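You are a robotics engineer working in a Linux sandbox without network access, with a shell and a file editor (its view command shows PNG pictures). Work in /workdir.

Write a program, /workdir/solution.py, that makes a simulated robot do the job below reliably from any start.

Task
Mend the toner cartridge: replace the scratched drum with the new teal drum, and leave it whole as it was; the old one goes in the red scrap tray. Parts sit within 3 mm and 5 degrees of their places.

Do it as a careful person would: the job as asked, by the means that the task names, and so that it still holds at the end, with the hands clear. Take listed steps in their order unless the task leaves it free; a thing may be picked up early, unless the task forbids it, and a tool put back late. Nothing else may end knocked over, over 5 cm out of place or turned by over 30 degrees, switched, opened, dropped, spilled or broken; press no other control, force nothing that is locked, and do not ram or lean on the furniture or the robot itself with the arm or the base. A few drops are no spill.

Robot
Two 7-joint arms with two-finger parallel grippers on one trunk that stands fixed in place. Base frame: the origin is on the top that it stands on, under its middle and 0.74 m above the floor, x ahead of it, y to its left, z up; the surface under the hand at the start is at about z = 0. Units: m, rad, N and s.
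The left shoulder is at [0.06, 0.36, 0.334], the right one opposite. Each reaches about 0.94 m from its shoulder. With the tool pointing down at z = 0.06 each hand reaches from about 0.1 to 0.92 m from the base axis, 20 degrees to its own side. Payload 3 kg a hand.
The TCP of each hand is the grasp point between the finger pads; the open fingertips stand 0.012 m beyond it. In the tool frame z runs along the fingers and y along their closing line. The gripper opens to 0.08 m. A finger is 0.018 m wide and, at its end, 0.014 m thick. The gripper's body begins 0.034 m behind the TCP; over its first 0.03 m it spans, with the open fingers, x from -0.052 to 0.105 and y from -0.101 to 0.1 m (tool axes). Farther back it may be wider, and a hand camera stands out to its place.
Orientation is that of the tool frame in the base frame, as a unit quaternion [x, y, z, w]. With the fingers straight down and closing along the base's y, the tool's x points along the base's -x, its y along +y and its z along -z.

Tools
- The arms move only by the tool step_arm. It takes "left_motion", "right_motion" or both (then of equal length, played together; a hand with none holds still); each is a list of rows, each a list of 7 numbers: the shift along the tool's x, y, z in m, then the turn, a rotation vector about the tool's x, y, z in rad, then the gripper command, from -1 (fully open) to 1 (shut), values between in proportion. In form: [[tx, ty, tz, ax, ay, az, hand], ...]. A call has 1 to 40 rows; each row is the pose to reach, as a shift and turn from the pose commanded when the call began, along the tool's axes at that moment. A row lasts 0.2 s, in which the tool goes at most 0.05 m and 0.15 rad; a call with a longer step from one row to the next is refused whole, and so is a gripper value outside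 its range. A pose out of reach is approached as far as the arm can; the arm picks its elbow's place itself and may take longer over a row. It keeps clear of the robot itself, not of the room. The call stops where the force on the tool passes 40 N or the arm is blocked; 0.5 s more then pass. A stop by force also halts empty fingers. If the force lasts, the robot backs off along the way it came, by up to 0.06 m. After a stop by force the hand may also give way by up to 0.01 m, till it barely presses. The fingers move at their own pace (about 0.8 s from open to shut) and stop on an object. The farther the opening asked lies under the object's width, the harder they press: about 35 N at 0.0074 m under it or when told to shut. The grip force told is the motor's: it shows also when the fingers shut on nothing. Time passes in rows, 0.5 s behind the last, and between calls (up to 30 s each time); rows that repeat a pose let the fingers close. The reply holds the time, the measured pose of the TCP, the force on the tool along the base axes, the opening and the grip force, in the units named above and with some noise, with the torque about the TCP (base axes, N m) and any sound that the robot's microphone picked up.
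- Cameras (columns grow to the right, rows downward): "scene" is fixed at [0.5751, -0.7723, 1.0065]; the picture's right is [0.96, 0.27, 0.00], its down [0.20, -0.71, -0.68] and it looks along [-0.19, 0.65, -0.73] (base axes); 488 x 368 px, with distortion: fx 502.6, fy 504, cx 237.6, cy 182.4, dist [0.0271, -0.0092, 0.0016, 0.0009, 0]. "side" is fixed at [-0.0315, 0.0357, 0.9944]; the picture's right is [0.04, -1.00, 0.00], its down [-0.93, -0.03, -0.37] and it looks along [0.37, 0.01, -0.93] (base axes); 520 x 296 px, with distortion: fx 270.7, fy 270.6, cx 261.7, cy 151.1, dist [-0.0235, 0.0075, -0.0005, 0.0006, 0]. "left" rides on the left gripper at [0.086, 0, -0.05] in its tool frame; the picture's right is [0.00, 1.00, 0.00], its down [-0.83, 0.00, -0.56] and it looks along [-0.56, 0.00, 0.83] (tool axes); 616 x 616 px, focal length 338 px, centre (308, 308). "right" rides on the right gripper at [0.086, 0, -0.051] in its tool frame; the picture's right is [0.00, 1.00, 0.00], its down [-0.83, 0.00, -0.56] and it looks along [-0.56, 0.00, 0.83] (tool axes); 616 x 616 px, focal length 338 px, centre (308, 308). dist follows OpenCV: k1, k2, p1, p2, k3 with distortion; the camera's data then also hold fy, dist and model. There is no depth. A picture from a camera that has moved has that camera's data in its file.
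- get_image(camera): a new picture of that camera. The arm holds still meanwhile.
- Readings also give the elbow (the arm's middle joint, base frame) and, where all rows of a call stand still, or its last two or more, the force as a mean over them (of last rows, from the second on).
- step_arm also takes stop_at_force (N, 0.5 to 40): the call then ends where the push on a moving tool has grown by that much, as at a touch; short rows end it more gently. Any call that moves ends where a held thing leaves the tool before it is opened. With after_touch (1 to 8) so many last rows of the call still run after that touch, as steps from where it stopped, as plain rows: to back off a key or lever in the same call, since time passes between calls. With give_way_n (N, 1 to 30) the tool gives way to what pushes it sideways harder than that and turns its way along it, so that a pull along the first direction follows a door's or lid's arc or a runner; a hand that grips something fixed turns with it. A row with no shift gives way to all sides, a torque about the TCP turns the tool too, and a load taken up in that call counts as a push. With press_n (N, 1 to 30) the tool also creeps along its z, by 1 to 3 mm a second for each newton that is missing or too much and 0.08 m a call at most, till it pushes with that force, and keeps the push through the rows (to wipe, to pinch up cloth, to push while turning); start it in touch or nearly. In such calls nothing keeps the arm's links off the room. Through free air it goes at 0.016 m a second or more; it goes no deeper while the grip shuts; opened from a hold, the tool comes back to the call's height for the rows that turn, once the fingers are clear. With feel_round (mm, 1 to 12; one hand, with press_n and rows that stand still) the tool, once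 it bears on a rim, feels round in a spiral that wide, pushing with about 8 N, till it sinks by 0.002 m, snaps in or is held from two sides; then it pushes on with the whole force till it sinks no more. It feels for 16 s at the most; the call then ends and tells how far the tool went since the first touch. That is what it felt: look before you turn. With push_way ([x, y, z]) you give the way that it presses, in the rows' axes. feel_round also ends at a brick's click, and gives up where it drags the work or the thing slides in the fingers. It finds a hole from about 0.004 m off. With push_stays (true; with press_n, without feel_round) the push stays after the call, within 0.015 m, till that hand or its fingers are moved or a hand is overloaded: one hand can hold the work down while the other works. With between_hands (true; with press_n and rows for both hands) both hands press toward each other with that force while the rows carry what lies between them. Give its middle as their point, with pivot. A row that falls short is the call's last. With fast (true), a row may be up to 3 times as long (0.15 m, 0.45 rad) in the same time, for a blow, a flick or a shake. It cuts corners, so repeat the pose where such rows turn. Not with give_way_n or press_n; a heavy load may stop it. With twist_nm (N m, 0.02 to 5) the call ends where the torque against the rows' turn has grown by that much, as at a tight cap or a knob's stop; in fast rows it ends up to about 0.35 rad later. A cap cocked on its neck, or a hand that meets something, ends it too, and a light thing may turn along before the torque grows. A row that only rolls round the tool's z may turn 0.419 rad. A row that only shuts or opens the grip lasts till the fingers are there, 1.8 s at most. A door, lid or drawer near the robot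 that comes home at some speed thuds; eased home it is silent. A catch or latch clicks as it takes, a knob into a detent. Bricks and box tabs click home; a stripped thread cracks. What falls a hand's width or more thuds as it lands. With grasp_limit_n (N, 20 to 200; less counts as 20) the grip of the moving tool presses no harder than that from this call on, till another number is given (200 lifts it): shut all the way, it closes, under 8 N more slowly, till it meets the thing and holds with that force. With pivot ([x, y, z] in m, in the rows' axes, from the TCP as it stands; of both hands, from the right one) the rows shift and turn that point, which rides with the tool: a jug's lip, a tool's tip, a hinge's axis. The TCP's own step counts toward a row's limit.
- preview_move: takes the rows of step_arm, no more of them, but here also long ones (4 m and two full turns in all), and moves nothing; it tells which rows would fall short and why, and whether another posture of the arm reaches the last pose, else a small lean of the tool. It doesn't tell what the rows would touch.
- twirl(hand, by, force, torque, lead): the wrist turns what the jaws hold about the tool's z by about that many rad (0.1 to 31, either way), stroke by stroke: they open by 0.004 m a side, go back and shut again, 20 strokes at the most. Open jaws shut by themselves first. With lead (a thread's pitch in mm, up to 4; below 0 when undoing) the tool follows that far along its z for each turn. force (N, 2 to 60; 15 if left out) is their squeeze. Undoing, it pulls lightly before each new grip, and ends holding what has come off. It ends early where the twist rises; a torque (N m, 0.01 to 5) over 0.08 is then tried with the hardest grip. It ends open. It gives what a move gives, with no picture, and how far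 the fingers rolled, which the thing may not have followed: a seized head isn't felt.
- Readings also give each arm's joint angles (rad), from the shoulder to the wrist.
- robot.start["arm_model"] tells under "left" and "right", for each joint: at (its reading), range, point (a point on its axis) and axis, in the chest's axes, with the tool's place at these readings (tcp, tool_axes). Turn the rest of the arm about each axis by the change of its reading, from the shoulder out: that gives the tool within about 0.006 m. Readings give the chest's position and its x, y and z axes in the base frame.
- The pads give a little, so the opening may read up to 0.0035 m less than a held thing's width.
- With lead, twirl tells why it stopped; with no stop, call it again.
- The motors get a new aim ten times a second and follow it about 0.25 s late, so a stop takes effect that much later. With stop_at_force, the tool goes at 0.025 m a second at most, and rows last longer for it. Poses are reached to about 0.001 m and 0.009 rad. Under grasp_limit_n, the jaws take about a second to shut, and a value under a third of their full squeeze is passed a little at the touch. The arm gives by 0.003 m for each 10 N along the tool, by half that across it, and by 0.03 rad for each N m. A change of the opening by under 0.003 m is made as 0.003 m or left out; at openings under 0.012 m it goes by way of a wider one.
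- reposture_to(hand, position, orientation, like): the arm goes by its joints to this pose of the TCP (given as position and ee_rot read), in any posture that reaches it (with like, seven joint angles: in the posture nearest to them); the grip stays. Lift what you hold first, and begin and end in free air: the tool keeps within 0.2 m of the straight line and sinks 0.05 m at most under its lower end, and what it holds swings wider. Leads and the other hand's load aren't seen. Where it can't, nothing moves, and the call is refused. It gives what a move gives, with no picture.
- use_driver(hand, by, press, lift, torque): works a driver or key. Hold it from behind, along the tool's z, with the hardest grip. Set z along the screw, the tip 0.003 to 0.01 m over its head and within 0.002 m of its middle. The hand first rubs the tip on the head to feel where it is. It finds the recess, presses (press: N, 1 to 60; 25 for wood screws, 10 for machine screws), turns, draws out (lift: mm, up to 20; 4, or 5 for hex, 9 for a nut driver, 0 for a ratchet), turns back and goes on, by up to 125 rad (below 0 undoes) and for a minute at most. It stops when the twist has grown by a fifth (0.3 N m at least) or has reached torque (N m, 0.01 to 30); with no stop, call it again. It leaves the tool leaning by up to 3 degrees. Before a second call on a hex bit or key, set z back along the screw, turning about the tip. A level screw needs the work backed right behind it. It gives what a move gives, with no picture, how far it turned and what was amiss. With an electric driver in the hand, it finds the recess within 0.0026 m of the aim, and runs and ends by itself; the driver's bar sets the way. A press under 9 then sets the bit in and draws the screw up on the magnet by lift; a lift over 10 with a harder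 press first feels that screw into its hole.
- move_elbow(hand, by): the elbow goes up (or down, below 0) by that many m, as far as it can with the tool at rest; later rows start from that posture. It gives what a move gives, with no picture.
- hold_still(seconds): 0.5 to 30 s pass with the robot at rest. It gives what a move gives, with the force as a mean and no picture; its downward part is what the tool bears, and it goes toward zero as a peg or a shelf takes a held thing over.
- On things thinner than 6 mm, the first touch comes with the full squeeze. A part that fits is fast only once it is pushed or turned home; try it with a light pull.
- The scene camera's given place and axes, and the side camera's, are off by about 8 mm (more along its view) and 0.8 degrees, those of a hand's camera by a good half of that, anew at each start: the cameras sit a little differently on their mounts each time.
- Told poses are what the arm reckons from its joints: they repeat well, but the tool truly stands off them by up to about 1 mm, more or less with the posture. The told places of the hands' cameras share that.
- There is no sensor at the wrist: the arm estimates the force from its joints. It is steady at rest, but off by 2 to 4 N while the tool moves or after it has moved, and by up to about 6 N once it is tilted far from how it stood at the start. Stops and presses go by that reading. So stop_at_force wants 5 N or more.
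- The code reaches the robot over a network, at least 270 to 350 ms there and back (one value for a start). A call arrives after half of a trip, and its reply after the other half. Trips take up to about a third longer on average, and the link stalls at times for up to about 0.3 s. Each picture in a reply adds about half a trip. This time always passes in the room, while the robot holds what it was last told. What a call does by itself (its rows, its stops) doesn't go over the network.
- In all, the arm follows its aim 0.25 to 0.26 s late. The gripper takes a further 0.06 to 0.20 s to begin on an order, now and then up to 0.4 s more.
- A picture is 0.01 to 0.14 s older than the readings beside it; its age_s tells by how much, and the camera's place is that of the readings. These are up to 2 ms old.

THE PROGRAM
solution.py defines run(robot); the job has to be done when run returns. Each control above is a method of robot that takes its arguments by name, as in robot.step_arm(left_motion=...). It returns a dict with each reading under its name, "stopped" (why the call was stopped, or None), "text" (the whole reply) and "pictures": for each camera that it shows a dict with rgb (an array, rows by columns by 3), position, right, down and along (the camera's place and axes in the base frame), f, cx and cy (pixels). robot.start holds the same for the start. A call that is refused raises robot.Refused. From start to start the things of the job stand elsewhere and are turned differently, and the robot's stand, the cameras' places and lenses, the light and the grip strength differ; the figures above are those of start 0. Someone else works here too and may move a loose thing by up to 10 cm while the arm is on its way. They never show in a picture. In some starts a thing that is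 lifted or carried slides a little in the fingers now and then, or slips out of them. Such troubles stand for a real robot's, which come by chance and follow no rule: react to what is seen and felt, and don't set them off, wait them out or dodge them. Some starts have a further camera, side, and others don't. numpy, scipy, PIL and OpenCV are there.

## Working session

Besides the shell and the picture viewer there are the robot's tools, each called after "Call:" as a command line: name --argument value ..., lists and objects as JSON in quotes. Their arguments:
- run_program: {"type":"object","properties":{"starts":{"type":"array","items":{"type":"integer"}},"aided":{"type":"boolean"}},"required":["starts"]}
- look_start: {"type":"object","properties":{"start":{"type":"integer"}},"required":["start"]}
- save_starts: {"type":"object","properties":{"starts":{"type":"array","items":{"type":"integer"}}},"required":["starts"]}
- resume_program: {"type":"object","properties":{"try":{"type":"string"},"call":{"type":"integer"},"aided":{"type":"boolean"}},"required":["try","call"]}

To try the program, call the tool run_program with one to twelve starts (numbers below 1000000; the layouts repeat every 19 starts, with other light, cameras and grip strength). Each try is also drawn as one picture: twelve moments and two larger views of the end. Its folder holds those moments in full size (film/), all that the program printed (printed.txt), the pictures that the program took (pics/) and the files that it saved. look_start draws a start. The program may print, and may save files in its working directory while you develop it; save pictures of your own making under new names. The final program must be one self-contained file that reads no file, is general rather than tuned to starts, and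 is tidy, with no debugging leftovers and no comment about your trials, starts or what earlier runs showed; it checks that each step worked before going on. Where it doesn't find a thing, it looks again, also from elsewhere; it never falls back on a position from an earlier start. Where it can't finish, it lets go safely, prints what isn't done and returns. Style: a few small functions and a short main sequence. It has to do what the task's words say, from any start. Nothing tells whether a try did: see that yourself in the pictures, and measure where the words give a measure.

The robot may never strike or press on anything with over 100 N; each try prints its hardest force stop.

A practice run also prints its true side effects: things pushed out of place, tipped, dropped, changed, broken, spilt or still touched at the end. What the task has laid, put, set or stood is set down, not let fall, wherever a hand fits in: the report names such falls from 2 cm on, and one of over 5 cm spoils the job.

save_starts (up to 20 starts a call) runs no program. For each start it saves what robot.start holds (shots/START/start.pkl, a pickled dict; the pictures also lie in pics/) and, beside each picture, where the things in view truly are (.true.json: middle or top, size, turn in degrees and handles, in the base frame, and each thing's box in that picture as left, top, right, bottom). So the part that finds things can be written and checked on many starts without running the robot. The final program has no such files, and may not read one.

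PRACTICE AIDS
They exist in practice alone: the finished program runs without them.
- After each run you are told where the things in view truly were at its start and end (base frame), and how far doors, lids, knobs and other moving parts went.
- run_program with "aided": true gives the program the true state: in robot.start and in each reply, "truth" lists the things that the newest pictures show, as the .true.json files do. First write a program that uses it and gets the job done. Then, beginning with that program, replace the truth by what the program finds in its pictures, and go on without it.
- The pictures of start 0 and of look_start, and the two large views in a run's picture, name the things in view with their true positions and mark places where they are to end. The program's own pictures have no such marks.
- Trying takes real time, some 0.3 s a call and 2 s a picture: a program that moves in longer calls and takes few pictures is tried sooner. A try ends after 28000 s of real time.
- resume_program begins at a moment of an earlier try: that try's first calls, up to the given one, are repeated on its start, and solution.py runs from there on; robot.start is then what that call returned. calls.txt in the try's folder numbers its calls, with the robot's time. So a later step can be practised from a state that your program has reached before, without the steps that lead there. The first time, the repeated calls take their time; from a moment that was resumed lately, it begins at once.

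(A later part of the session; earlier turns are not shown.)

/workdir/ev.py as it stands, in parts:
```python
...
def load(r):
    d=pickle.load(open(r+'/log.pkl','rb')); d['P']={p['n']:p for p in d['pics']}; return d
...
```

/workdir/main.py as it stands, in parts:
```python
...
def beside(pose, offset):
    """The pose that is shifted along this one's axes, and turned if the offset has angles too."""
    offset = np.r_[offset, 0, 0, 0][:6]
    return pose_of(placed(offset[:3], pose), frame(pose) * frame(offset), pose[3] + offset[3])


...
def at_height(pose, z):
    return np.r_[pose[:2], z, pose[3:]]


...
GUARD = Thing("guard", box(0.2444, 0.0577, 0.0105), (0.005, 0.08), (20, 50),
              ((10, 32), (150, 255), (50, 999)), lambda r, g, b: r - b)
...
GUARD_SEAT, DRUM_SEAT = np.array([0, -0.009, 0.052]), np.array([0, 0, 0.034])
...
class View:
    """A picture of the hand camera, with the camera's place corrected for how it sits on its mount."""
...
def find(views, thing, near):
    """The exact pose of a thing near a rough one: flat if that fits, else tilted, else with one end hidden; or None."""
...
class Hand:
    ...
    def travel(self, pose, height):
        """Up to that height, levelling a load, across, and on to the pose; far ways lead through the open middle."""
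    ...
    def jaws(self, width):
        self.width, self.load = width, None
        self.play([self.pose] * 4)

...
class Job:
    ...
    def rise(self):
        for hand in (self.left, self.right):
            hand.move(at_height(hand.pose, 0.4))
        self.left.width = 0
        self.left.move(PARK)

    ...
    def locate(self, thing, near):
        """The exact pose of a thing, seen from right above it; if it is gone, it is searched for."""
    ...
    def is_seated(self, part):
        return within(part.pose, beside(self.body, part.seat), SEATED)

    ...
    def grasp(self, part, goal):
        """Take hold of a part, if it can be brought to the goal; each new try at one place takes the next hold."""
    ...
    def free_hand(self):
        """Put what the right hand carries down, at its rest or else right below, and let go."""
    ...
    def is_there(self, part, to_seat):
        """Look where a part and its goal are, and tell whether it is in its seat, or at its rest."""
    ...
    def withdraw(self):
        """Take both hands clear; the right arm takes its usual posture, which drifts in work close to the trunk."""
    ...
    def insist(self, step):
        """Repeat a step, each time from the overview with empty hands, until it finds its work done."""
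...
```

```bash
cd /workdir; cat dev.py; echo -----; cat drop.py; echo -----; cat mv.py; echo ----; cat runs/050_start402/printed.txt; sed -n 50,75p runs/050_start402/calls.txt | cut -c1-200
```

```text
# ---- development wrapper
import pickle as _pk, inspect as _in, traceback as _tb
_run = run
_FALLBACK = True
_DROP = None
_NM = {'guard': ('drum guard', -0.005), 'new drum': ('new teal drum', 0), 'old drum': ('scratched drum', 0), 'cap': ('bearing cap', 0.009), 'scrap tray': ('red scrap tray', 0.015), 'cartridge': ('refilled toner cartridge', 0)}
class _Spy:
    def __init__(s, r):
        s.Refused = r.Refused
        s._r, s.start, s.log, s.n, s.pics, s.looks, s.truth = r, r.start, [], 0, [], [], None
    def __getattr__(s, name):
        def call(**k):
            st = '>'.join([f.function for f in _in.stack(0)[1:] if f.function not in ('run', '_run', '<module>', 'play', '<genexpr>', '<listcomp>', '<lambda>', 'insist', '_run_code', '_run_module_as_main', 'run_path', '_run_module_code', '_look')][::-1])
            if _DROP and name == 'step_arm': k = _DROP(s, st, k)
            rep = getattr(s._r, name)(**k); s.n += 1
            e = {a: b for a, b in rep.items() if a != 'pictures'}; e.update(n=s.n, call=name, stack=st, opts={a: b for a, b in k.items() if 'motion' not in a}, side='left' if 'left_motion' in k else 'right')
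            e['row'] = k.get(e['side'] + '_motion', [None])[-1]; s.log.append(e)
            s.truth = rep.get('truth') or s.truth
            if name == 'get_image':
                p = dict(rep['pictures'][k['camera']]); p['truth'] = rep.get('truth'); p['n'] = s.n; p['stack'] = st; s.pics.append(p)
            return rep
        return call
def run(robot):
    global find
    s = _Spy(robot); s.jobs = jobs = []
    init, find0 = Job.__init__, find
    def spy_init(self, r): jobs.append(self); init(self, r)
    def find(views, thing, near):
        pose = find0(views, thing, near); T = []
        for t in s.truth or []:
            if t['name'] == _NM[thing.name][0]:
                p = np.array([*t['centre'], t['yaw'], 0, 0.]); p[2] += _NM[thing.name][1]; p[3] += 180 * round((near[3] - p[3]) / 180)
                T.append((beside(p, (0, -0.0322, 0.0248)) if thing is LABEL else p, t.get('tilt', 0)))
        tp, tilt = min(T, key=lambda p: apart(p[0], near), default=(None, 0))
        s.looks.append(dict(thing=thing.name, near=near.copy(), pics=[p['n'] for p in s.pics[-len(views):]], pose=None if pose is None else pose.copy(), true=tp, tilt=tilt))
        if tp is not None and (pose is None or np.linalg.norm((pose - tp)[:3]) > 0.003):
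            print('vision', s.n, thing.name, None if pose is None else np.round((pose - tp)[:4] * [1e3, 1e3, 1e3, 1], 1))
            if _FALLBACK: return tp
        return pose
    Job.__init__ = spy_init
    try: _run(s)
    except Exception: print(_tb.format_exc()[-900:])
    j = jobs[0]
    _pk.dump(dict(log=s.log, pics=s.pics, looks=s.looks, mount=getattr(j, 'mount', None), gain=getattr(j, 'gain', None)), open('log.pkl', 'wb'))
-----

# ---- practice hook: lets go of a drum at a chosen place
def _DROP(s, st, k):
    if 'set_down>hover>travel' not in st or 'right_motion' not in k or getattr(s.jobs[0], '_done', 0): return k
    j = s.jobs[0]; name, dx = _PLAN.get(round(s.start["right_position"][1], 4), (None, 0))
    if j.right.load is None or j.right.load.thing.name != name: return k
    j._done = 1; h = j.right; print('DROP', name, dx)
    over = np.r_[j.body[0] + dx, h.pose[1], 0.1, h.pose[3:]]
    rows = h.motion(h.steps([at_height(h.pose, 0.1), over], 0.04))['right_motion']
    return {'right_motion': rows + [rows[-1][:6] + [-0.1]] * 5 + [rows[-1][:6] + [1]] * 6}
-----

# ---- practice hook: shove the laid guard by its near end
_bring = Job.bring
def _bring_mv(self, part, to_seat):
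    if part is self.guard and to_seat and not getattr(self, '_moved', 0) and round(self.robot.start['right_position'][1], 4) in _MV:
        self._moved = 1; by = np.r_[_MV[round(self.robot.start["right_position"][1], 4)], 0, 0, 0, 0]
        h = self.right; pose = beside(self.locate(GUARD, part.pose), (-0.11, 0, 0.005, 0, -10, 0)); h.width = 0.068
        h.hover(raised(pose, 0.025), 0.11); h.feel(raised(pose, 0.025), pose, 12, 0.003); h.jaws(0)
        print('shove', np.round(pose[:2], 3), by[:2], h.opening)
        h.move(pose + by, step=0.008); print(np.round(h.pose[:2], 3)); h.release(0.068)
        return False
    return _bring(self, part, to_seat)
Job.bring = _bring_mv
----
Trying again: the guard slipped out of the fingers
Trying again: the fingers missed the guard
Trying again: the fingers missed the guard
Trying again: the fingers missed the guard
Trying again: the fingers missed the guard
Not done: take the guard off; slide the cartridge into reach; take the right cap off; take the left cap off; put the old drum in the scrap tray; put the new drum in; put the left cap on; put the right cap on; slide the cartridge back; put the guard on
50 79.4 s step_arm
51 79.8 s preview_move
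52 83.4 s step_arm
53 89.7 s step_arm
54 93.1 s step_arm
55 95.6 s step_arm
56 98.0 s step_arm
57 102.7 s step_arm
58 104.2 s step_arm
59 106.9 s step_arm
60 108.0 s reposture_to
61 111.1 s step_arm
62 111.6 s get_image
63 113.4 s step_arm
64 113.8 s get_image
65 115.9 s step_arm
66 116.3 s get_image
67 118.1 s step_arm
68 118.4 s get_image
69 120.4 s step_arm
70 120.8 s get_image
71 122.6 s step_arm
72 123.0 s get_image
73 123.9 s preview_move
74 124.4 s preview_move
75 124.7 s preview_move
```

```bash
cd /workdir; ls runs/050_start402 runs/050_start402/pics | head -80; cat runs/050_start402/*.txt | grep -v "step_arm\|preview_move\|get_image\|reposture" | head -40
```

```text
runs/050_start402:
calls.txt
film
film.png
pics
printed.txt
solution.py

runs/050_start402/pics:
000_left.json
000_left.png
000_right.json
000_right.png
000_scene.json
000_scene.png
000_side.json
000_side.png
009_right.json
009_right.png
011_right.json
011_right.png
014_right.json
014_right.png
017_right.json
017_right.png
019_right.json
019_right.png
022_right.json
022_right.png
025_right.json
025_right.png
027_right.json
027_right.png
029_right.json
029_right.png
032_right.json
032_right.png
034_right.json
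034_right.png
037_right.json
037_right.png
052_right.json
052_right.png
054_right.json
054_right.png
078_right.json
078_right.png
080_right.json
080_right.png
082_right.json
082_right.png
085_right.json
085_right.png
087_right.json
087_right.png
089_right.json
089_right.png
114_right.json
114_right.png
117_right.json
117_right.png
119_right.json
119_right.png
121_right.json
121_right.png
135_right.json
135_right.png
137_right.json
137_right.png
140_right.json
140_right.png
142_right.json
142_right.png
156_right.json
156_right.png
158_right.json
158_right.png
160_right.json
160_right.png
163_right.json
Trying again: the guard slipped out of the fingers
Trying again: the fingers missed the guard
Trying again: the fingers missed the guard
Trying again: the fingers missed the guard
Trying again: the fingers missed the guard
Not done: take the guard off; slide the cartridge into reach; take the right cap off; take the left cap off; put the old drum in the scrap tray; put the new drum in; put the left cap on; put the right cap on; slide the cartridge back; put the guard on
```

View /workdir/runs/050_start402/film.png

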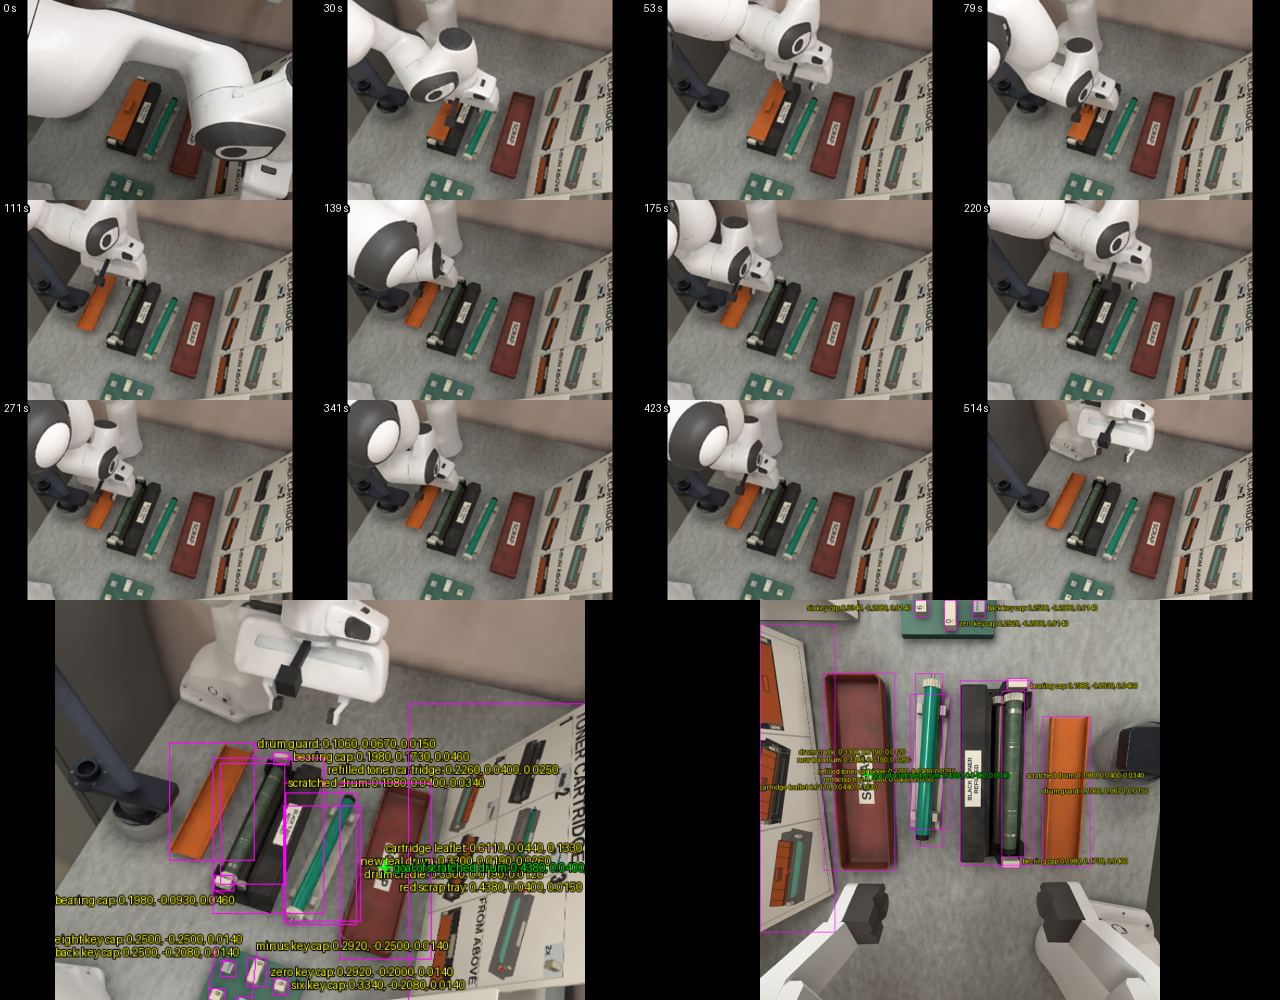

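View /workdir/runs/050_start402/pics/087_right.png

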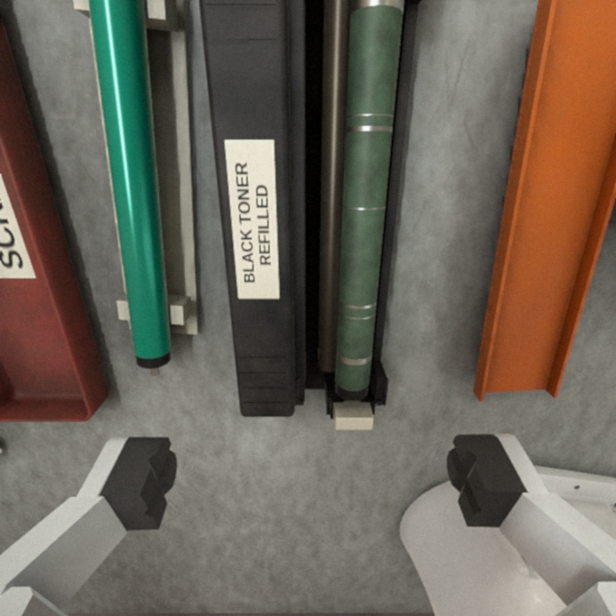

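```bash
cd /workdir; ls runs/050_start402/pics | grep png | tr '\n' ' '; python3 - <<'E'
from PIL import Image
import glob
fs=sorted(glob.glob('runs/050_start402/pics/*_right.png'))
fs=[f for f in fs if int(f.split('/')[-1][:3])>=70][:24]
W=Image.new('RGB',(6*256,4*256))
for i,f in enumerate(fs): W.paste(Image.open(f).resize((256,256)),(i%6*256,i//6*256))
W.save('/tmp/m402.png'); print([f.split('/')[-1][:3] for f in fs])
E
```

```text
000_left.png 000_right.png 000_scene.png 000_side.png 009_right.png 011_right.png 014_right.png 017_right.png 019_right.png 022_right.png 025_right.png 027_right.png 029_right.png 032_right.png 034_right.png 037_right.png 052_right.png 054_right.png 078_right.png 080_right.png 082_right.png 085_right.png 087_right.png 089_right.png 114_right.png 117_right.png 119_right.png 121_right.png 135_right.png 137_right.png 140_right.png 142_right.png 156_right.png 158_right.png 160_right.png 163_right.png 186_right.png 188_right.png 191_right.png 193_right.png 209_right.png 211_right.png 213_right.png 216_right.png 236_right.png 238_right.png 240_right.png 242_right.png 270_right.png 272_right.png 274_right.png 276_right.png 306_right.png 308_right.png 310_right.png 312_right.png 345_right.png 347_right.png 349_right.png 351_right.png 385_right.png 387_right.png 389_right.png 391_right.png ['078', '080', '082', '085', '087', '089', '114', '117', '119', '121', '135', '137', '140', '142', '156', '158', '160', '163', '186', '188', '191', '193', '209', '211']
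```

View /tmp/m402.png

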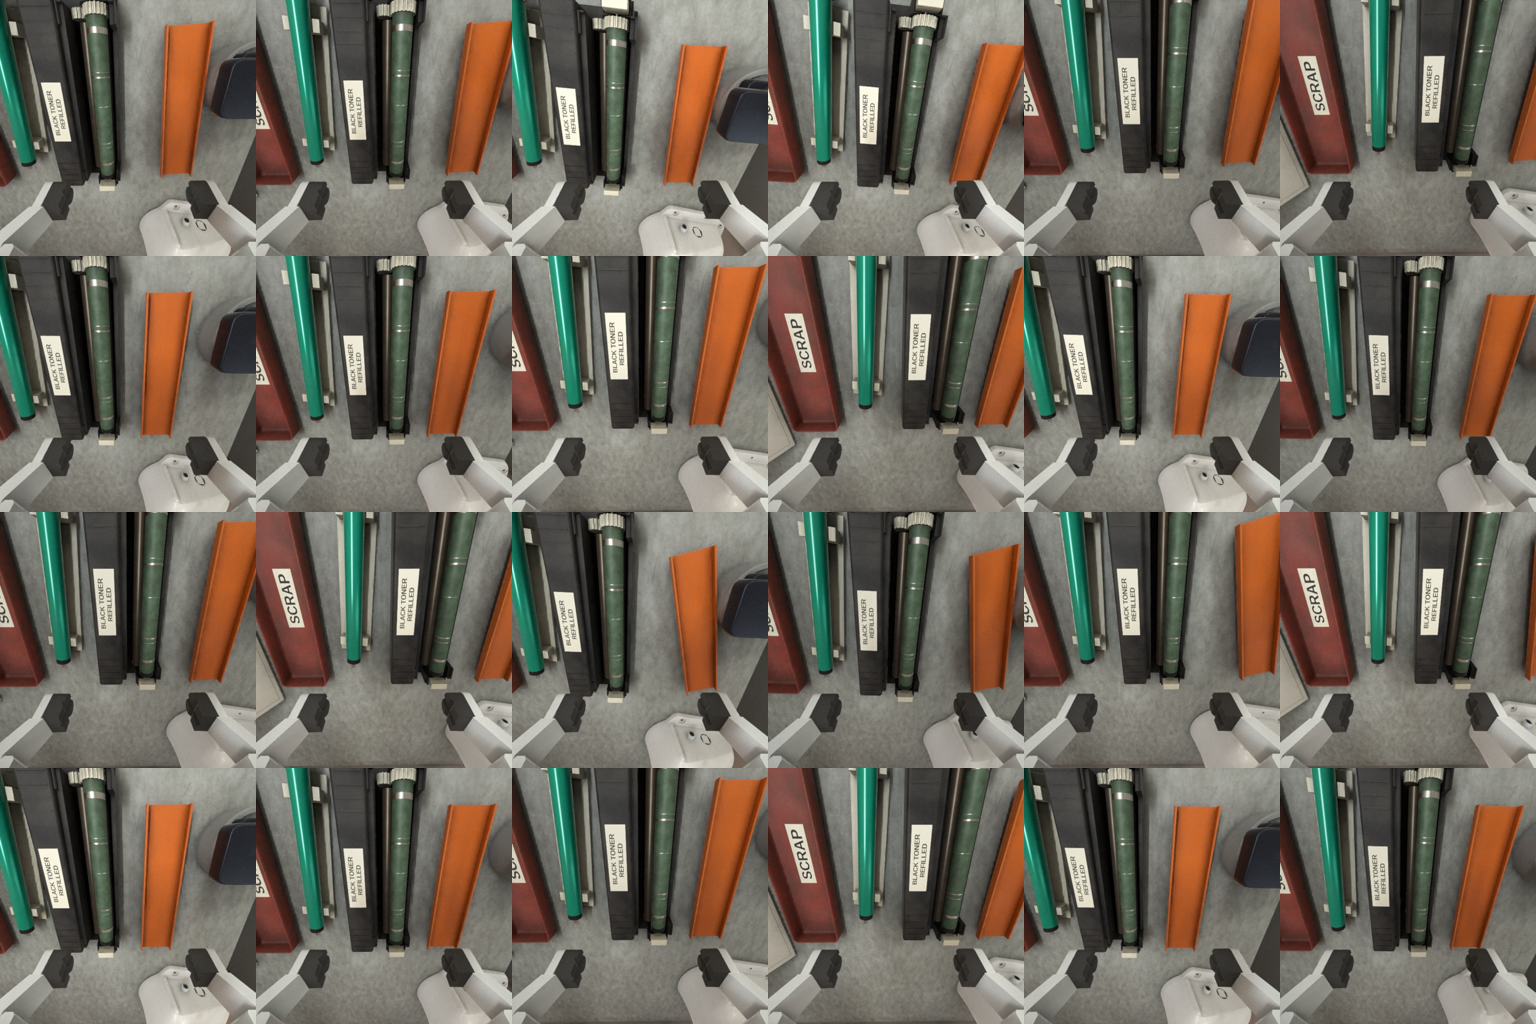

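```bash
cd /workdir; cat > /tmp/p402.py <<'E'
import sys; sys.path.insert(0,'/workdir')
from main import *
import pickle, json
from PIL import Image
np.set_printoptions(precision=4,suppress=True,linewidth=150)
L=pickle.load(open('runs/051_start402/log.pkl','rb'))
def V(n):
    p=json.load(open(f'runs/050_start402/pics/{n:03d}_right.json')); 
    p={k:(np.array(v) if isinstance(v,list) else v) for k,v in p.items()}
    p['rgb']=np.array(Image.open(f'runs/050_start402/pics/{n:03d}_right.png').convert('RGB'))
    return View(p,L['mount'],L['gain'])
print(json.load(open('runs/050_start402/pics/078_right.json')))
for a,b in ((78,80),(82,85),(114,117),(135,137),(156,158),(186,188),(209,211),(236,238),(270,272),(306,308),(345,347),(385,387)):
    print(a,find([V(a),V(b)],GUARD,np.array([0.11,0.06,0.02,90,0,0.])))
E
python3 /tmp/p402.py
```

```text
{'position': [0.1607, -0.0181, 0.2393], 'right': [-1.0, 0.0033, -0.0032], 'down': [0.0017, 0.9146, 0.4044], 'along': [0.0043, 0.4044, -0.9146], 'f': 337.6, 'cx': 308.0, 'cy': 308.0, 'age_s': 0.097}
78 [ 0.0757  0.055   0.0234 95.4136  3.7012  2.5802]
82 [ 0.0757  0.0539  0.0234 95.0548  2.8522  3.6464]
114 [ 0.1059  0.0699  0.0226 91.8393  3.0644  1.9045]
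135 [ 0.0853  0.0685  0.0234 92.8124  3.3465  3.1623]
156 [  0.0644   0.0604   0.0235 106.8898   2.9144   3.0513]
186 [ 0.104   0.0706  0.0226 91.3333  3.0131  1.774 ]
209 [ 0.102   0.0698  0.0226 91.4955  2.8262  3.6887]
236 [ 0.0999  0.0692  0.0227 91.9017  2.9246  3.7142]
270 [ 0.1044  0.0693  0.0227 91.6989  3.182   1.8904]
306 [ 0.1044  0.0705  0.0229 91.9634  3.2214  2.0396]
345 [ 0.1037  0.0703  0.0226 90.9315  3.1765  0.419 ]
385 [ 0.1029  0.0706  0.0228 91.5361  3.1802  2.0735]
```

```bash
cd /workdir; cat > drops.py <<'E'

# ---- practice program: how does the guard land when it is let go beside the cartridge?
def run(robot):
    job = Job(robot); job.rise()
    job.insist(job.survey); job.insist(job.choose_place)
    g, h = job.guard, job.right
    rng = np.random.default_rng(int(abs(robot.start["right_position"][1]) * 1e4))
    for k in range(5):
        try:
            job.withdraw()
            job.is_there(g, True)
            if not job.grasp(g, job.free_place):
                print("no hold"); return
            (job.pull_off if job.is_seated(g) else job.lift)(g)
            seat = beside(job.body, GUARD_SEAT)
            d = job.free_place - seat; far = np.linalg.norm(d[:2])
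            s = rng.uniform(0.02, 0.065)
            over = at_height(seat + d * s / far, 0.085)
            h.travel(beside(over, g.hold.offset), 0.1)
            h.jaws(g.hold.opening + 0.01)
            g.fast = False
            job.withdraw()
            t = [t for t in robot.get_image(camera="right")["truth"] if t["name"] == "drum guard"][0]
            print(k, "s %.3f" % s, "dx %.3f" % (over[0] - seat[0]), "->", np.round(np.array(t["centre"]) - [*seat[:2], 0], 3), t.get("tilt", 0), end=" ")
            g.pose = job.locate(GUARD, g.pose); print(np.round(g.pose[2], 3), np.round(g.pose[3:]))
            if t.get("tilt", 0) > 70: return
        except Trouble as e:
            print("trouble", e); job.free_hand()
E
cat main.py drops.py > solution.py
```

```text
(no output)
```

Call:
run_program --starts '[0,1,2,3,4,5,7,8,9,10,11,12]' --aided true

```text
start 0: the program ran to its end; ended at 296 s after 206 calls; force stops 0; side effects: none; picture: runs/053_start0/film.png
truly, at the start (base frame, m): new teal drum middle [0.338, 0.096, 0.026], turned -84.0 degrees; bearing cap middle [0.198, 0.173, 0.046], turned -90.0 degrees; bearing cap middle [0.198, -0.093, 0.046], turned -90.0 degrees; drum guard middle [0.207, 0.04, 0.057], turned -90.0 degrees; scratched drum middle [0.198, 0.04, 0.034], turned -90.0 degrees; tray top [0.438, 0.04, 0.004], turned -90.0 degrees; cartridge leaflet middle [0.611, 0.096, 0.133], turned -92.0 degrees; key chart middle [0.529, -0.41, 0.133], turned -90.0 degrees; red scrap tray middle [0.438, 0.04, 0.015], turned -90.0 degrees; drum cradle middle [0.338, 0.096, 0.012], turned -84.0 degrees; six key cap middle [0.334, -0.208, 0.014], turned -90.0 degrees; lock key cap middle [0.334, -0.25, 0.014], turned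 -90.0 degrees
truly, at the end (base frame, m): new teal drum middle [0.338, 0.096, 0.026], turned -84.0 degrees; bearing cap middle [0.198, 0.173, 0.046], turned -90.0 degrees; bearing cap middle [0.197, -0.093, 0.046], turned -90.0 degrees; drum guard middle [0.096, 0.06, 0.016], turned -86.0 degrees; scratched drum middle [0.198, 0.04, 0.034], turned -90.0 degrees; tray top [0.438, 0.04, 0.004], turned -90.0 degrees; refilled toner cartridge middle [0.226, 0.04, 0.025], turned -90.0 degrees; drum cradle middle [0.338, 0.096, 0.012], turned -84.0 degrees; red scrap tray middle [0.438, 0.04, 0.015], turned -90.0 degrees; zero key cap middle [0.292, -0.2, 0.014], turned -90.0 degrees; back key cap middle [0.25, -0.208, 0.014], turned -90.0 degrees; six key cap middle [0.334, -0.208, 0.014], turned -90.0 degrees; eight key cap middle [0.25, -0.25, 0.014], turned -90.0 degrees; minus key cap middle [0.292, -0.25, 0.014], turned -90.0 degrees; key drying rack middle [0.296, -0.25, 0.007], turned -90.0 degrees; lock key cap middle [0.334, -0.25, 0.014], turned -90.0 degrees
0 s 0.059 dx -0.055 -> [-0.111  0.02   0.016] 143 trouble the guard is not to be found
trouble the guard is not to be found
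trouble the guard is not to be found
trouble the guard is not to be found
trouble the guard is not to be found

start 1: the program ran to its end; ended at 252 s after 173 calls; force stops 0; side effects: none; picture: runs/053_start1/film.png
truly, at the start (base frame, m): new teal drum middle [0.242, 0.133, 0.026], turned -96.0 degrees; bearing cap middle [0.098, 0.223, 0.046], turned -90.0 degrees; bearing cap middle [0.098, -0.043, 0.046], turned -90.0 degrees; drum guard middle [0.107, 0.09, 0.057], turned -90.0 degrees; scratched drum middle [0.098, 0.09, 0.034], turned -90.0 degrees; tray top [0.338, 0.09, 0.004], turned -90.0 degrees; cartridge leaflet middle [0.511, 0.126, 0.133], turned -87.0 degrees; red scrap tray middle [0.338, 0.09, 0.015], turned -90.0 degrees
truly, at the end (base frame, m): new teal drum middle [0.242, 0.133, 0.026], turned -96.0 degrees; bearing cap middle [0.097, 0.223, 0.046], turned -90.0 degrees; bearing cap middle [0.097, -0.043, 0.046], turned -90.0 degrees; drum guard middle [0.152, 0.148, 0.055], turned -90.0 degrees; scratched drum middle [0.097, 0.09, 0.034], turned -90.0 degrees; tray top [0.338, 0.09, 0.004], turned -90.0 degrees; drum cradle middle [0.242, 0.133, 0.012], turned -96.0 degrees; red scrap tray middle [0.338, 0.09, 0.015], turned -90.0 degrees; refilled toner cartridge middle [0.126, 0.09, 0.025], turned -90.0 degrees; cartridge leaflet middle [0.511, 0.126, 0.133], turned -87.0 degrees; zero key cap middle [0.192, -0.15, 0.014], turned -90.0 degrees; six key cap middle [0.234, -0.158, 0.014], turned -90.0 degrees; back key cap middle [0.15, -0.158, 0.014], turned -90.0 degrees; lock key cap middle [0.234, -0.2, 0.014], turned -90.0 degrees; minus key cap middle [0.192, -0.2, 0.014], turned -90.0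 degrees; key drying rack middle [0.196, -0.2, 0.007], turned -90.0 degrees
0 s 0.063 dx 0.033 -> [0.036 0.057 0.067] 6 0.065 [94.  0.  5.]
1 s 0.032 dx 0.017 -> [0.02  0.03  0.067] 6 0.065 [92.  0.  6.]
2 s 0.053 dx 0.028 -> [0.031 0.048 0.067] 6 0.065 [93.  0.  5.]
3 s 0.065 dx 0.034 -> [0.046 0.059 0.055] 0 0.052 [90.  0.  0.]
trouble the cartridge is not to be found

start 2: the program ran to its end; ended at 209 s after 144 calls; force stops 0; side effects: none; picture: runs/053_start2/film.png
truly, at the start (base frame, m): new teal drum middle [0.323, 0.107, 0.026], turned -90.0 degrees; bearing cap middle [0.198, 0.223, 0.046], turned -90.0 degrees; bearing cap middle [0.198, -0.043, 0.046], turned -90.0 degrees; drum guard middle [0.207, 0.09, 0.057], turned -90.0 degrees; scratched drum middle [0.198, 0.09, 0.034], turned -90.0 degrees; tray top [0.438, 0.09, 0.004], turned -90.0 degrees; cartridge leaflet middle [0.61, 0.09, 0.133], turned -90.0 degrees; red scrap tray middle [0.438, 0.09, 0.015], turned -90.0 degrees; key chart middle [0.529, -0.36, 0.133], turned -90.0 degrees; six key cap middle [0.334, -0.158, 0.014], turned -90.0 degrees; lock key cap middle [0.334, -0.2, 0.014], turned -90.0 degrees; zero key cap middle [0.292, -0.15, 0.014], turned -90.0 degrees; drum cradle middle [0.323, 0.107, 0.012], turned -90.0 degrees; key drying rack middle [0.296, -0.2, 0.007], turned -90.0 degrees; back key cap middle [0.25, -0.158, 0.014], turned -90.0 degrees; eight key cap middle [0.25, -0.2, 0.014], turned -90.0 degrees
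truly, at the end (base frame, m): new teal drum middle [0.323, 0.107, 0.026], turned -90.0 degrees; bearing cap middle [0.198, 0.225, 0.046], turned -90.0 degrees; bearing cap middle [0.197, -0.041, 0.046], turned -90.0 degrees; drum guard middle [0.145, 0.091, 0.015], turned -90.0 degrees; scratched drum middle [0.197, 0.092, 0.034], turned -90.0 degrees; tray top [0.438, 0.09, 0.004], turned -90.0 degrees; refilled toner cartridge middle [0.226, 0.092, 0.025], turned -90.0 degrees; drum cradle middle [0.323, 0.107, 0.012], turned -90.0 degrees; back key cap middle [0.25, -0.158, 0.014], turned -90.0 degrees; zero key cap middle [0.292, -0.15, 0.014], turned -90.0 degrees; red scrap tray middle [0.438, 0.09, 0.015], turned -90.0 degrees; eight key cap middle [0.25, -0.2, 0.014], turned -90.0 degrees; six key cap middle [0.334, -0.158, 0.014], turned -90.0 degrees; minus key cap middle [0.292, -0.2, 0.014], turned -90.0 degrees; key drying rack middle [0.296, -0.2, 0.007], turned -90.0 degrees; lock key cap middle [0.334, -0.2, 0.014], turned -90.0 degrees
0 s 0.064 dx -0.064 -> [-0.061  0.001  0.015] 0 0.011 [90.  0.  0.]
trouble the fingers missed the guard
trouble the fingers missed the guard
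trouble the fingers missed the guard
trouble the fingers missed the guard

start 3: the program ran to its end; ended at 131 s after 76 calls; force stops 0; side effects: none; picture: runs/053_start3/film.png
truly, at the start (base frame, m): new teal drum middle [0.33, 0.019, 0.026], turned -95.0 degrees; bearing cap middle [0.198, 0.173, 0.046], turned -90.0 degrees; bearing cap middle [0.198, -0.093, 0.046], turned -90.0 degrees; drum guard middle [0.207, 0.04, 0.057], turned -90.0 degrees; scratched drum middle [0.198, 0.04, 0.034], turned -90.0 degrees; tray top [0.438, 0.04, 0.004], turned -90.0 degrees; key chart middle [0.529, -0.41, 0.133], turned -90.0 degrees; cartridge leaflet middle [0.611, 0.044, 0.133], turned -88.0 degrees
truly, at the end (base frame, m): new teal drum middle [0.33, 0.019, 0.026], turned -95.0 degrees; bearing cap middle [0.198, 0.173, 0.046], turned -90.0 degrees; bearing cap middle [0.197, -0.093, 0.046], turned -90.0 degrees; drum guard middle [0.103, 0.06, 0.015], turned -104.0 degrees; scratched drum middle [0.197, 0.04, 0.034], turned -90.0 degrees; tray top [0.438, 0.04, 0.004], turned -90.0 degrees; refilled toner cartridge middle [0.226, 0.04, 0.025], turned -90.0 degrees; drum cradle middle [0.33, 0.019, 0.012], turned -95.0 degrees; red scrap tray middle [0.438, 0.04, 0.015], turned -90.0 degrees; back key cap middle [0.25, -0.208, 0.014], turned -90.0 degrees; zero key cap middle [0.292, -0.2, 0.014], turned -90.0 degrees; six key cap middle [0.334, -0.208, 0.014], turned -90.0 degrees; eight key cap middle [0.25, -0.25, 0.014], turned -90.0 degrees; minus key cap middle [0.292, -0.25, 0.014], turned -90.0 degrees; key drying rack middle [0.296, -0.25, 0.007], turned -90.0 degrees; lock key cap middle [0.334, -0.25, 0.014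], turned -90.0 degrees
0 s 0.056 dx -0.054 -> [-0.103  0.02   0.015] 180 0.023 [77.  4.  3.]

start 4: the program crashed; ended at 107 s after 62 calls; force stops 0; side effects: none; picture: runs/053_start4/film.png
truly, at the start (base frame, m): new teal drum middle [0.338, 0.012, 0.026], turned -85.0 degrees; bearing cap middle [0.198, 0.173, 0.046], turned -90.0 degrees; bearing cap middle [0.198, -0.093, 0.046], turned -90.0 degrees; drum guard middle [0.207, 0.04, 0.057], turned -90.0 degrees; scratched drum middle [0.198, 0.04, 0.034], turned -90.0 degrees; tray top [0.438, 0.04, 0.004], turned -90.0 degrees; six key cap middle [0.334, -0.208, 0.014], turned -90.0 degrees; cartridge leaflet middle [0.604, 0.075, 0.133], turned -88.0 degrees; red scrap tray middle [0.438, 0.04, 0.015], turned -90.0 degrees; lock key cap middle [0.334, -0.25, 0.014], turned -90.0 degrees; zero key cap middle [0.292, -0.2, 0.014], turned -90.0 degrees; drum cradle middle [0.338, 0.012, 0.012], turned -85.0 degrees; point key cap middle [0.334, -0.292, 0.014], turned -90.0 degrees; minus key cap middle [0.292, -0.25, 0.014], turned -90.0 degrees; key drying rack middle [0.296, -0.25, 0.007], turned -90.0 degrees; back key cap middle [0.25, -0.208, 0.014], turned -90.0 degrees
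truly, at the end (base frame, m): 
Traceback (most recent call last):
  File "solution.py", line 791, in run
    t = [t for t in robot.get_image(camera="right")["truth"] if t["name"] == "drum guard"][0]
        ~~~~~~~~~~~~~~~~~~~~~~~~~~~~~~~~~~~~~~~~~~~~~~~~~~~~~~~~~~~~~~~~~~~~~~~~~~~~~~~~~~^^^
IndexError: list index out of range

start 5: the program ran to its end; ended at 245 s after 160 calls; force stops 0; side effects: none; picture: runs/053_start5/film.png
truly, at the start (base frame, m): new teal drum middle [0.277, 0.048, 0.026], turned -90.0 degrees; bearing cap middle [0.148, 0.223, 0.046], turned -90.0 degrees; bearing cap middle [0.148, -0.043, 0.046], turned -90.0 degrees; drum guard middle [0.157, 0.09, 0.057], turned -90.0 degrees; scratched drum middle [0.148, 0.09, 0.034], turned -90.0 degrees; tray top [0.388, 0.09, 0.004], turned -90.0 degrees; cartridge leaflet middle [0.555, 0.131, 0.133], turned -87.0 degrees; red scrap tray middle [0.388, 0.09, 0.015], turned -90.0 degrees; drum cradle middle [0.277, 0.048, 0.012], turned -90.0 degrees; six key cap middle [0.284, -0.158, 0.014], turned -90.0 degrees; lock key cap middle [0.284, -0.2, 0.014], turned -90.0 degrees; zero key cap middle [0.242, -0.15, 0.014], turned -90.0 degrees; refilled toner cartridge middle [0.177, 0.09, 0.025], turned -90.0 degrees; point key cap middle [0.284, -0.242, 0.014], turned -90.0 degrees; minus key cap middle [0.242, -0.2, 0.014], turned -90.0 degrees; key drying rack middle [0.246, -0.2, 0.007], turned -90.0 degrees
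truly, at the end (base frame, m): new teal drum middle [0.277, 0.048, 0.026], turned -90.0 degrees; bearing cap middle [0.147, 0.223, 0.046], turned -90.0 degrees; bearing cap middle [0.147, -0.043, 0.046], turned -90.0 degrees; drum guard middle [0.181, 0.134, 0.067], turned -94.0 degrees; scratched drum middle [0.147, 0.09, 0.034], turned -90.0 degrees; tray top [0.388, 0.09, 0.004], turned -90.0 degrees; refilled toner cartridge middle [0.176, 0.09, 0.025], turned -90.0 degrees; drum cradle middle [0.277, 0.048, 0.012], turned -90.0 degrees; red scrap tray middle [0.388, 0.09, 0.015], turned -90.0 degrees; zero key cap middle [0.242, -0.15, 0.014], turned -90.0 degrees; back key cap middle [0.2, -0.158, 0.014], turned -90.0 degrees; six key cap middle [0.284, -0.158, 0.014], turned -90.0 degrees; cartridge leaflet middle [0.555, 0.131, 0.133], turned -87.0 degrees; eight key cap middle [0.2, -0.2, 0.014], turned -90.0 degrees; minus key cap middle [0.242, -0.2, 0.014], turned -90.0 degrees; key drying rack middle [0.246, -0.2, 0.007], turned -90.0 degrees
0 s 0.032 dx 0.013 -> [0.018 0.03  0.067] 6 0.064 [88.  0.  6.]
1 s 0.033 dx 0.014 -> [0.017 0.031 0.067] 6 0.065 [87.  0.  5.]
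2 s 0.057 dx 0.024 -> [0.029 0.054 0.067] 6 0.065 [87.  0.  5.]
3 s 0.024 dx 0.010 -> [0.014 0.024 0.067] 6 0.065 [88.  0.  5.]
4 s 0.047 dx 0.020 -> [0.025 0.044 0.067] 6 0.065 [86.  0.  5.]

start 7: the program ran to its end; ended at 349 s after 248 calls; force stops 0; side effects: none; picture: runs/053_start7/film.png
truly, at the start (base frame, m): new teal drum middle [0.338, 0.066, 0.026], turned -87.0 degrees; bearing cap middle [0.198, 0.173, 0.046], turned -90.0 degrees; bearing cap middle [0.198, -0.093, 0.046], turned -90.0 degrees; drum guard middle [0.207, 0.04, 0.057], turned -90.0 degrees; scratched drum middle [0.198, 0.04, 0.034], turned -90.0 degrees; tray top [0.438, 0.04, 0.004], turned -90.0 degrees; cartridge leaflet middle [0.596, 0.048, 0.133], turned -91.0 degrees; red scrap tray middle [0.438, 0.04, 0.015], turned -90.0 degrees; key chart middle [0.529, -0.41, 0.133], turned -90.0 degrees; six key cap middle [0.334, -0.208, 0.014], turned -90.0 degrees; lock key cap middle [0.334, -0.25, 0.014], turned -90.0 degrees; drum cradle middle [0.338, 0.066, 0.012], turned -87.0 degrees; zero key cap middle [0.292, -0.2, 0.014], turned -90.0 degrees; point key cap middle [0.334, -0.292, 0.014], turned -90.0 degrees; minus key cap middle [0.292, -0.25, 0.014], turned -90.0 degrees; key drying rack middle [0.296, -0.25, 0.007], turned -90.0 degrees
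truly, at the end (base frame, m): new teal drum middle [0.338, 0.066, 0.026], turned -87.0 degrees; bearing cap middle [0.197, 0.173, 0.046], turned -90.0 degrees; bearing cap middle [0.198, -0.093, 0.046], turned -90.0 degrees; drum guard middle [0.055, 0.052, 0.015], turned -91.0 degrees; scratched drum middle [0.198, 0.04, 0.034], turned -90.0 degrees; tray top [0.438, 0.04, 0.004], turned -90.0 degrees; refilled toner cartridge middle [0.226, 0.04, 0.025], turned -90.0 degrees; drum cradle middle [0.338, 0.066, 0.012], turned -87.0 degrees; red scrap tray middle [0.438, 0.04, 0.015], turned -90.0 degrees; back key cap middle [0.25, -0.208, 0.014], turned -90.0 degrees; zero key cap middle [0.292, -0.2, 0.014], turned -90.0 degrees; six key cap middle [0.334, -0.208, 0.014], turned -90.0 degrees; eight key cap middle [0.25, -0.25, 0.014], turned -90.0 degrees; minus key cap middle [0.292, -0.25, 0.014], turned -90.0 degrees; key drying rack middle [0.296, -0.25, 0.007], turned -90.0 degrees; lock key cap middle [0.334, -0.25, 0.014], turned -90.0 degrees
0 s 0.032 dx -0.031 -> [-0.151  0.013  0.015] 180 trouble the guard is not to be found
trouble the guard is not to be found
trouble the guard is not to be found
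trouble the guard is not to be found
trouble the guard is not to be found

start 8: the program ran to its end; ended at 118 s after 72 calls; force stops 0; side effects: none; picture: runs/053_start8/film.png
truly, at the start (base frame, m): new teal drum middle [0.347, 0.104, 0.026], turned -90.0 degrees; bearing cap middle [0.198, 0.173, 0.046], turned -90.0 degrees; bearing cap middle [0.198, -0.093, 0.046], turned -90.0 degrees; drum guard middle [0.207, 0.04, 0.057], turned -90.0 degrees; scratched drum middle [0.198, 0.04, 0.034], turned -90.0 degrees; tray top [0.438, 0.04, 0.004], turned -90.0 degrees; cartridge leaflet middle [0.604, 0.067, 0.133], turned -92.0 degrees; key chart middle [0.529, -0.41, 0.133], turned -90.0 degrees; red scrap tray middle [0.438, 0.04, 0.015], turned -90.0 degrees; six key cap middle [0.334, -0.208, 0.014], turned -90.0 degrees; drum cradle middle [0.347, 0.104, 0.012], turned -90.0 degrees; lock key cap middle [0.334, -0.25, 0.014], turned -90.0 degrees
truly, at the end (base frame, m): new teal drum middle [0.347, 0.104, 0.026], turned -90.0 degrees; bearing cap middle [0.198, 0.173, 0.046], turned -90.0 degrees; bearing cap middle [0.197, -0.093, 0.046], turned -90.0 degrees; drum guard middle [0.096, 0.044, 0.015], turned -94.0 degrees; scratched drum middle [0.198, 0.04, 0.034], turned -90.0 degrees; tray top [0.438, 0.04, 0.004], turned -90.0 degrees; refilled toner cartridge middle [0.226, 0.04, 0.025], turned -90.0 degrees; drum cradle middle [0.347, 0.104, 0.012], turned -90.0 degrees; red scrap tray middle [0.438, 0.04, 0.015], turned -90.0 degrees; back key cap middle [0.25, -0.208, 0.014], turned -90.0 degrees; zero key cap middle [0.292, -0.2, 0.014], turned -90.0 degrees; six key cap middle [0.334, -0.208, 0.014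], turned -90.0 degrees; eight key cap middle [0.25, -0.25, 0.014], turned -90.0 degrees; minus key cap middle [0.292, -0.25, 0.014], turned -90.0 degrees; key drying rack middle [0.296, -0.25, 0.007], turned -90.0 degrees; lock key cap middle [0.334, -0.25, 0.014], turned -90.0 degrees
0 s 0.022 dx -0.021 -> [-0.11   0.004  0.015] 180 0.024 [87.  3.  3.]

start 9: the program ran to its end; ended at 280 s after 196 calls; force stops 0; side effects: none; picture: runs/053_start9/film.png
truly, at the start (base frame, m): new teal drum middle [0.328, 0.076, 0.026], turned -87.0 degrees; bearing cap middle [0.198, 0.173, 0.046], turned -90.0 degrees; bearing cap middle [0.198, -0.093, 0.046], turned -90.0 degrees; drum guard middle [0.207, 0.04, 0.057], turned -90.0 degrees; scratched drum middle [0.198, 0.04, 0.034], turned -90.0 degrees; tray top [0.438, 0.04, 0.004], turned -90.0 degrees; cartridge leaflet middle [0.617, 0.097, 0.133], turned -88.0 degrees; key chart middle [0.529, -0.41, 0.133], turned -90.0 degrees; red scrap tray middle [0.438, 0.04, 0.015], turned -90.0 degrees; zero key cap middle [0.292, -0.2, 0.014], turned -90.0 degrees; key drying rack middle [0.296, -0.25, 0.007], turned -90.0 degrees; drum cradle middle [0.328, 0.076, 0.012], turned -87.0 degrees
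truly, at the end (base frame, m): new teal drum middle [0.328, 0.076, 0.026], turned -87.0 degrees; bearing cap middle [0.199, 0.173, 0.046], turned -90.0 degrees; bearing cap middle [0.199, -0.093, 0.046], turned -90.0 degrees; drum guard middle [0.152, 0.065, 0.032], turned -92.0 degrees; scratched drum middle [0.199, 0.04, 0.034], turned -90.0 degrees; tray top [0.438, 0.04, 0.004], turned -90.0 degrees; refilled toner cartridge middle [0.228, 0.04, 0.025], turned -90.0 degrees; drum cradle middle [0.328, 0.076, 0.012], turned -87.0 degrees; red scrap tray middle [0.438, 0.04, 0.015], turned -90.0 degrees; zero key cap middle [0.292, -0.2, 0.014], turned -90.0 degrees; key drying rack middle [0.296, -0.25, 0.007], turned -90.0 degrees; cartridge leaflet middle [0.617, 0.097, 0.133], turned -88.0 degrees
0 s 0.056 dx -0.052 -> [-0.055  0.025  0.032] 56 trouble the guard is not to be found
trouble the guard is not to be found
trouble the guard is not to be found
trouble the guard is not to be found
trouble the guard is not to be found

start 10: the program ran to its end; ended at 124 s after 74 calls; force stops 0; side effects: tc guard is still touched; picture: runs/053_start10/film.png
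truly, at the start (base frame, m): new teal drum middle [0.335, 0.1, 0.026], turned -96.0 degrees; bearing cap middle [0.198, 0.273, 0.046], turned -90.0 degrees; bearing cap middle [0.198, 0.007, 0.046], turned -90.0 degrees; drum guard middle [0.207, 0.14, 0.057], turned -90.0 degrees; scratched drum middle [0.198, 0.14, 0.034], turned -90.0 degrees; tray top [0.438, 0.14, 0.004], turned -90.0 degrees; cartridge leaflet middle [0.624, 0.143, 0.133], turned -89.0 degrees; red scrap tray middle [0.438, 0.14, 0.015], turned -90.0 degrees; key chart middle [0.529, -0.31, 0.133], turned -90.0 degrees; six key cap middle [0.334, -0.108, 0.014], turned -90.0 degrees; lock key cap middle [0.334, -0.15, 0.014], turned -90.0 degrees; drum cradle middle [0.335, 0.1, 0.012], turned -96.0 degrees; zero key cap middle [0.292, -0.1, 0.014], turned -90.0 degrees; point key cap middle [0.334, -0.192, 0.014], turned -90.0 degrees; minus key cap middle [0.292, -0.15, 0.014], turned -90.0 degrees; key drying rack middle [0.296, -0.15, 0.007], turned -90.0 degrees
truly, at the end (base frame, m): new teal drum middle [0.335, 0.1, 0.026], turned -96.0 degrees; bearing cap middle [0.198, 0.273, 0.046], turned -90.0 degrees; bearing cap middle [0.198, 0.007, 0.046], turned -90.0 degrees; drum guard middle [0.082, 0.123, 0.016], turned -93.0 degrees; scratched drum middle [0.198, 0.14, 0.034], turned -90.0 degrees; tray top [0.438, 0.14, 0.004], turned -90.0 degrees; refilled toner cartridge middle [0.226, 0.14, 0.025], turned -90.0 degrees; drum cradle middle [0.335, 0.1, 0.012], turned -96.0 degrees; back key cap middle [0.25, -0.108, 0.014], turned -90.0 degrees; zero key cap middle [0.292, -0.1, 0.014], turned -90.0 degrees; red scrap tray middle [0.438, 0.14, 0.015], turned -90.0 degrees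; six key cap middle [0.334, -0.108, 0.014], turned -90.0 degrees; eight key cap middle [0.25, -0.15, 0.014], turned -90.0 degrees; minus key cap middle [0.292, -0.15, 0.014], turned -90.0 degrees; key drying rack middle [0.296, -0.15, 0.007], turned -90.0 degrees; lock key cap middle [0.334, -0.15, 0.014], turned -90.0 degrees
0 s 0.044 dx -0.043 -> [-0.123 -0.02   0.016] 163 0.025 [89.  4. 14.]

start 11: the program ran to its end; ended at 117 s after 72 calls; force stops 0; side effects: none; picture: runs/053_start11/film.png
truly, at the start (base frame, m): new teal drum middle [0.33, 0.116, 0.026], turned -96.0 degrees; bearing cap middle [0.198, 0.173, 0.046], turned -90.0 degrees; bearing cap middle [0.198, -0.093, 0.046], turned -90.0 degrees; drum guard middle [0.207, 0.04, 0.057], turned -90.0 degrees; scratched drum middle [0.198, 0.04, 0.034], turned -90.0 degrees; tray top [0.438, 0.04, 0.004], turned -90.0 degrees; cartridge leaflet middle [0.593, 0.062, 0.133], turned -90.0 degrees; red scrap tray middle [0.438, 0.04, 0.015], turned -90.0 degrees; key chart middle [0.529, -0.41, 0.133], turned -90.0 degrees; drum cradle middle [0.33, 0.116, 0.012], turned -96.0 degrees; six key cap middle [0.334, -0.208, 0.014], turned -90.0 degrees
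truly, at the end (base frame, m): new teal drum middle [0.33, 0.116, 0.026], turned -96.0 degrees; bearing cap middle [0.197, 0.173, 0.046], turned -90.0 degrees; bearing cap middle [0.197, -0.093, 0.046], turned -90.0 degrees; drum guard middle [0.115, 0.047, 0.015], turned -94.0 degrees; scratched drum middle [0.198, 0.04, 0.034], turned -90.0 degrees; tray top [0.438, 0.04, 0.004], turned -90.0 degrees; refilled toner cartridge middle [0.226, 0.04, 0.025], turned -90.0 degrees; drum cradle middle [0.33, 0.116, 0.012], turned -96.0 degrees; red scrap tray middle [0.438, 0.04, 0.015], turned -90.0 degrees; back key cap middle [0.25, -0.208, 0.014], turned -90.0 degrees; zero key cap middle [0.292, -0.2, 0.014], turned -90.0 degrees; six key cap middle [0.334, -0.208, 0.014], turned -90.0 degrees; eight key cap middle [0.25, -0.25, 0.014], turned -90.0 degrees; minus key cap middle [0.292, -0.25, 0.014], turned -90.0 degrees; key drying rack middle [0.296, -0.25, 0.007], turned -90.0 degrees; lock key cap middle [0.334, -0.25, 0.014], turned -90.0 degrees
0 s 0.025 dx -0.024 -> [-0.091  0.007  0.015] 180 0.024 [87.  3.  2.]

start 12: the program ran to its end; ended at 274 s after 180 calls; force stops 0; side effects: none; picture: runs/053_start12/film.png
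truly, at the start (base frame, m): new teal drum middle [0.279, -0.025, 0.026], turned -94.0 degrees; bearing cap middle [0.148, 0.173, 0.046], turned -90.0 degrees; bearing cap middle [0.148, -0.093, 0.046], turned -90.0 degrees; drum guard middle [0.157, 0.04, 0.057], turned -90.0 degrees; scratched drum middle [0.148, 0.04, 0.034], turned -90.0 degrees; tray top [0.388, 0.04, 0.004], turned -90.0 degrees; cartridge leaflet middle [0.556, 0.139, 0.133], turned -87.0 degrees; key chart middle [0.479, -0.41, 0.133], turned -90.0 degrees; six key cap middle [0.284, -0.208, 0.014], turned -90.0 degrees; lock key cap middle [0.284, -0.25, 0.014], turned -90.0 degrees; point key cap middle [0.284, -0.292, 0.014], turned -90.0 degrees; zero key cap middle [0.242, -0.2, 0.014], turned -90.0 degrees; minus key cap middle [0.242, -0.25, 0.014], turned -90.0 degrees; red scrap tray middle [0.388, 0.04, 0.015], turned -90.0 degrees; key drying rack middle [0.246, -0.25, 0.007], turned -90.0 degrees; drum cradle middle [0.279, -0.025, 0.012], turned -94.0 degrees
truly, at the end (base frame, m): new teal drum middle [0.279, -0.025, 0.026], turned -94.0 degrees; bearing cap middle [0.148, 0.173, 0.046], turned -90.0 degrees; bearing cap middle [0.148, -0.093, 0.046], turned -90.0 degrees; drum guard middle [0.182, 0.097, 0.052], turned -90.0 degrees; scratched drum middle [0.148, 0.04, 0.034], turned -90.0 degrees; tray top [0.388, 0.04, 0.004], turned -90.0 degrees; refilled toner cartridge middle [0.176, 0.04, 0.025], turned -90.0 degrees; red scrap tray middle [0.388, 0.04, 0.015], turned -90.0 degrees; drum cradle middle [0.279, -0.025, 0.012], turned -94.0 degrees; cartridge leaflet middle [0.556, 0.139, 0.133], turned -87.0 degrees; zero key cap middle [0.242, -0.2, 0.014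], turned -90.0 degrees; six key cap middle [0.284, -0.208, 0.014], turned -90.0 degrees; back key cap middle [0.2, -0.208, 0.014], turned -90.0 degrees; lock key cap middle [0.284, -0.25, 0.014], turned -90.0 degrees; minus key cap middle [0.242, -0.25, 0.014], turned -90.0 degrees; key drying rack middle [0.246, -0.25, 0.007], turned -90.0 degrees
0 s 0.032 dx 0.015 -> [0.019 0.029 0.067] 6 0.065 [89.  0.  5.]
1 s 0.038 dx 0.018 -> [0.019 0.038 0.067] 6 0.065 [88.  0.  5.]
2 s 0.062 dx 0.029 -> [0.025 0.058 0.052] 55 trouble the guard is not to be found
trouble the guard is not to be found
trouble the guard is not to be found
```

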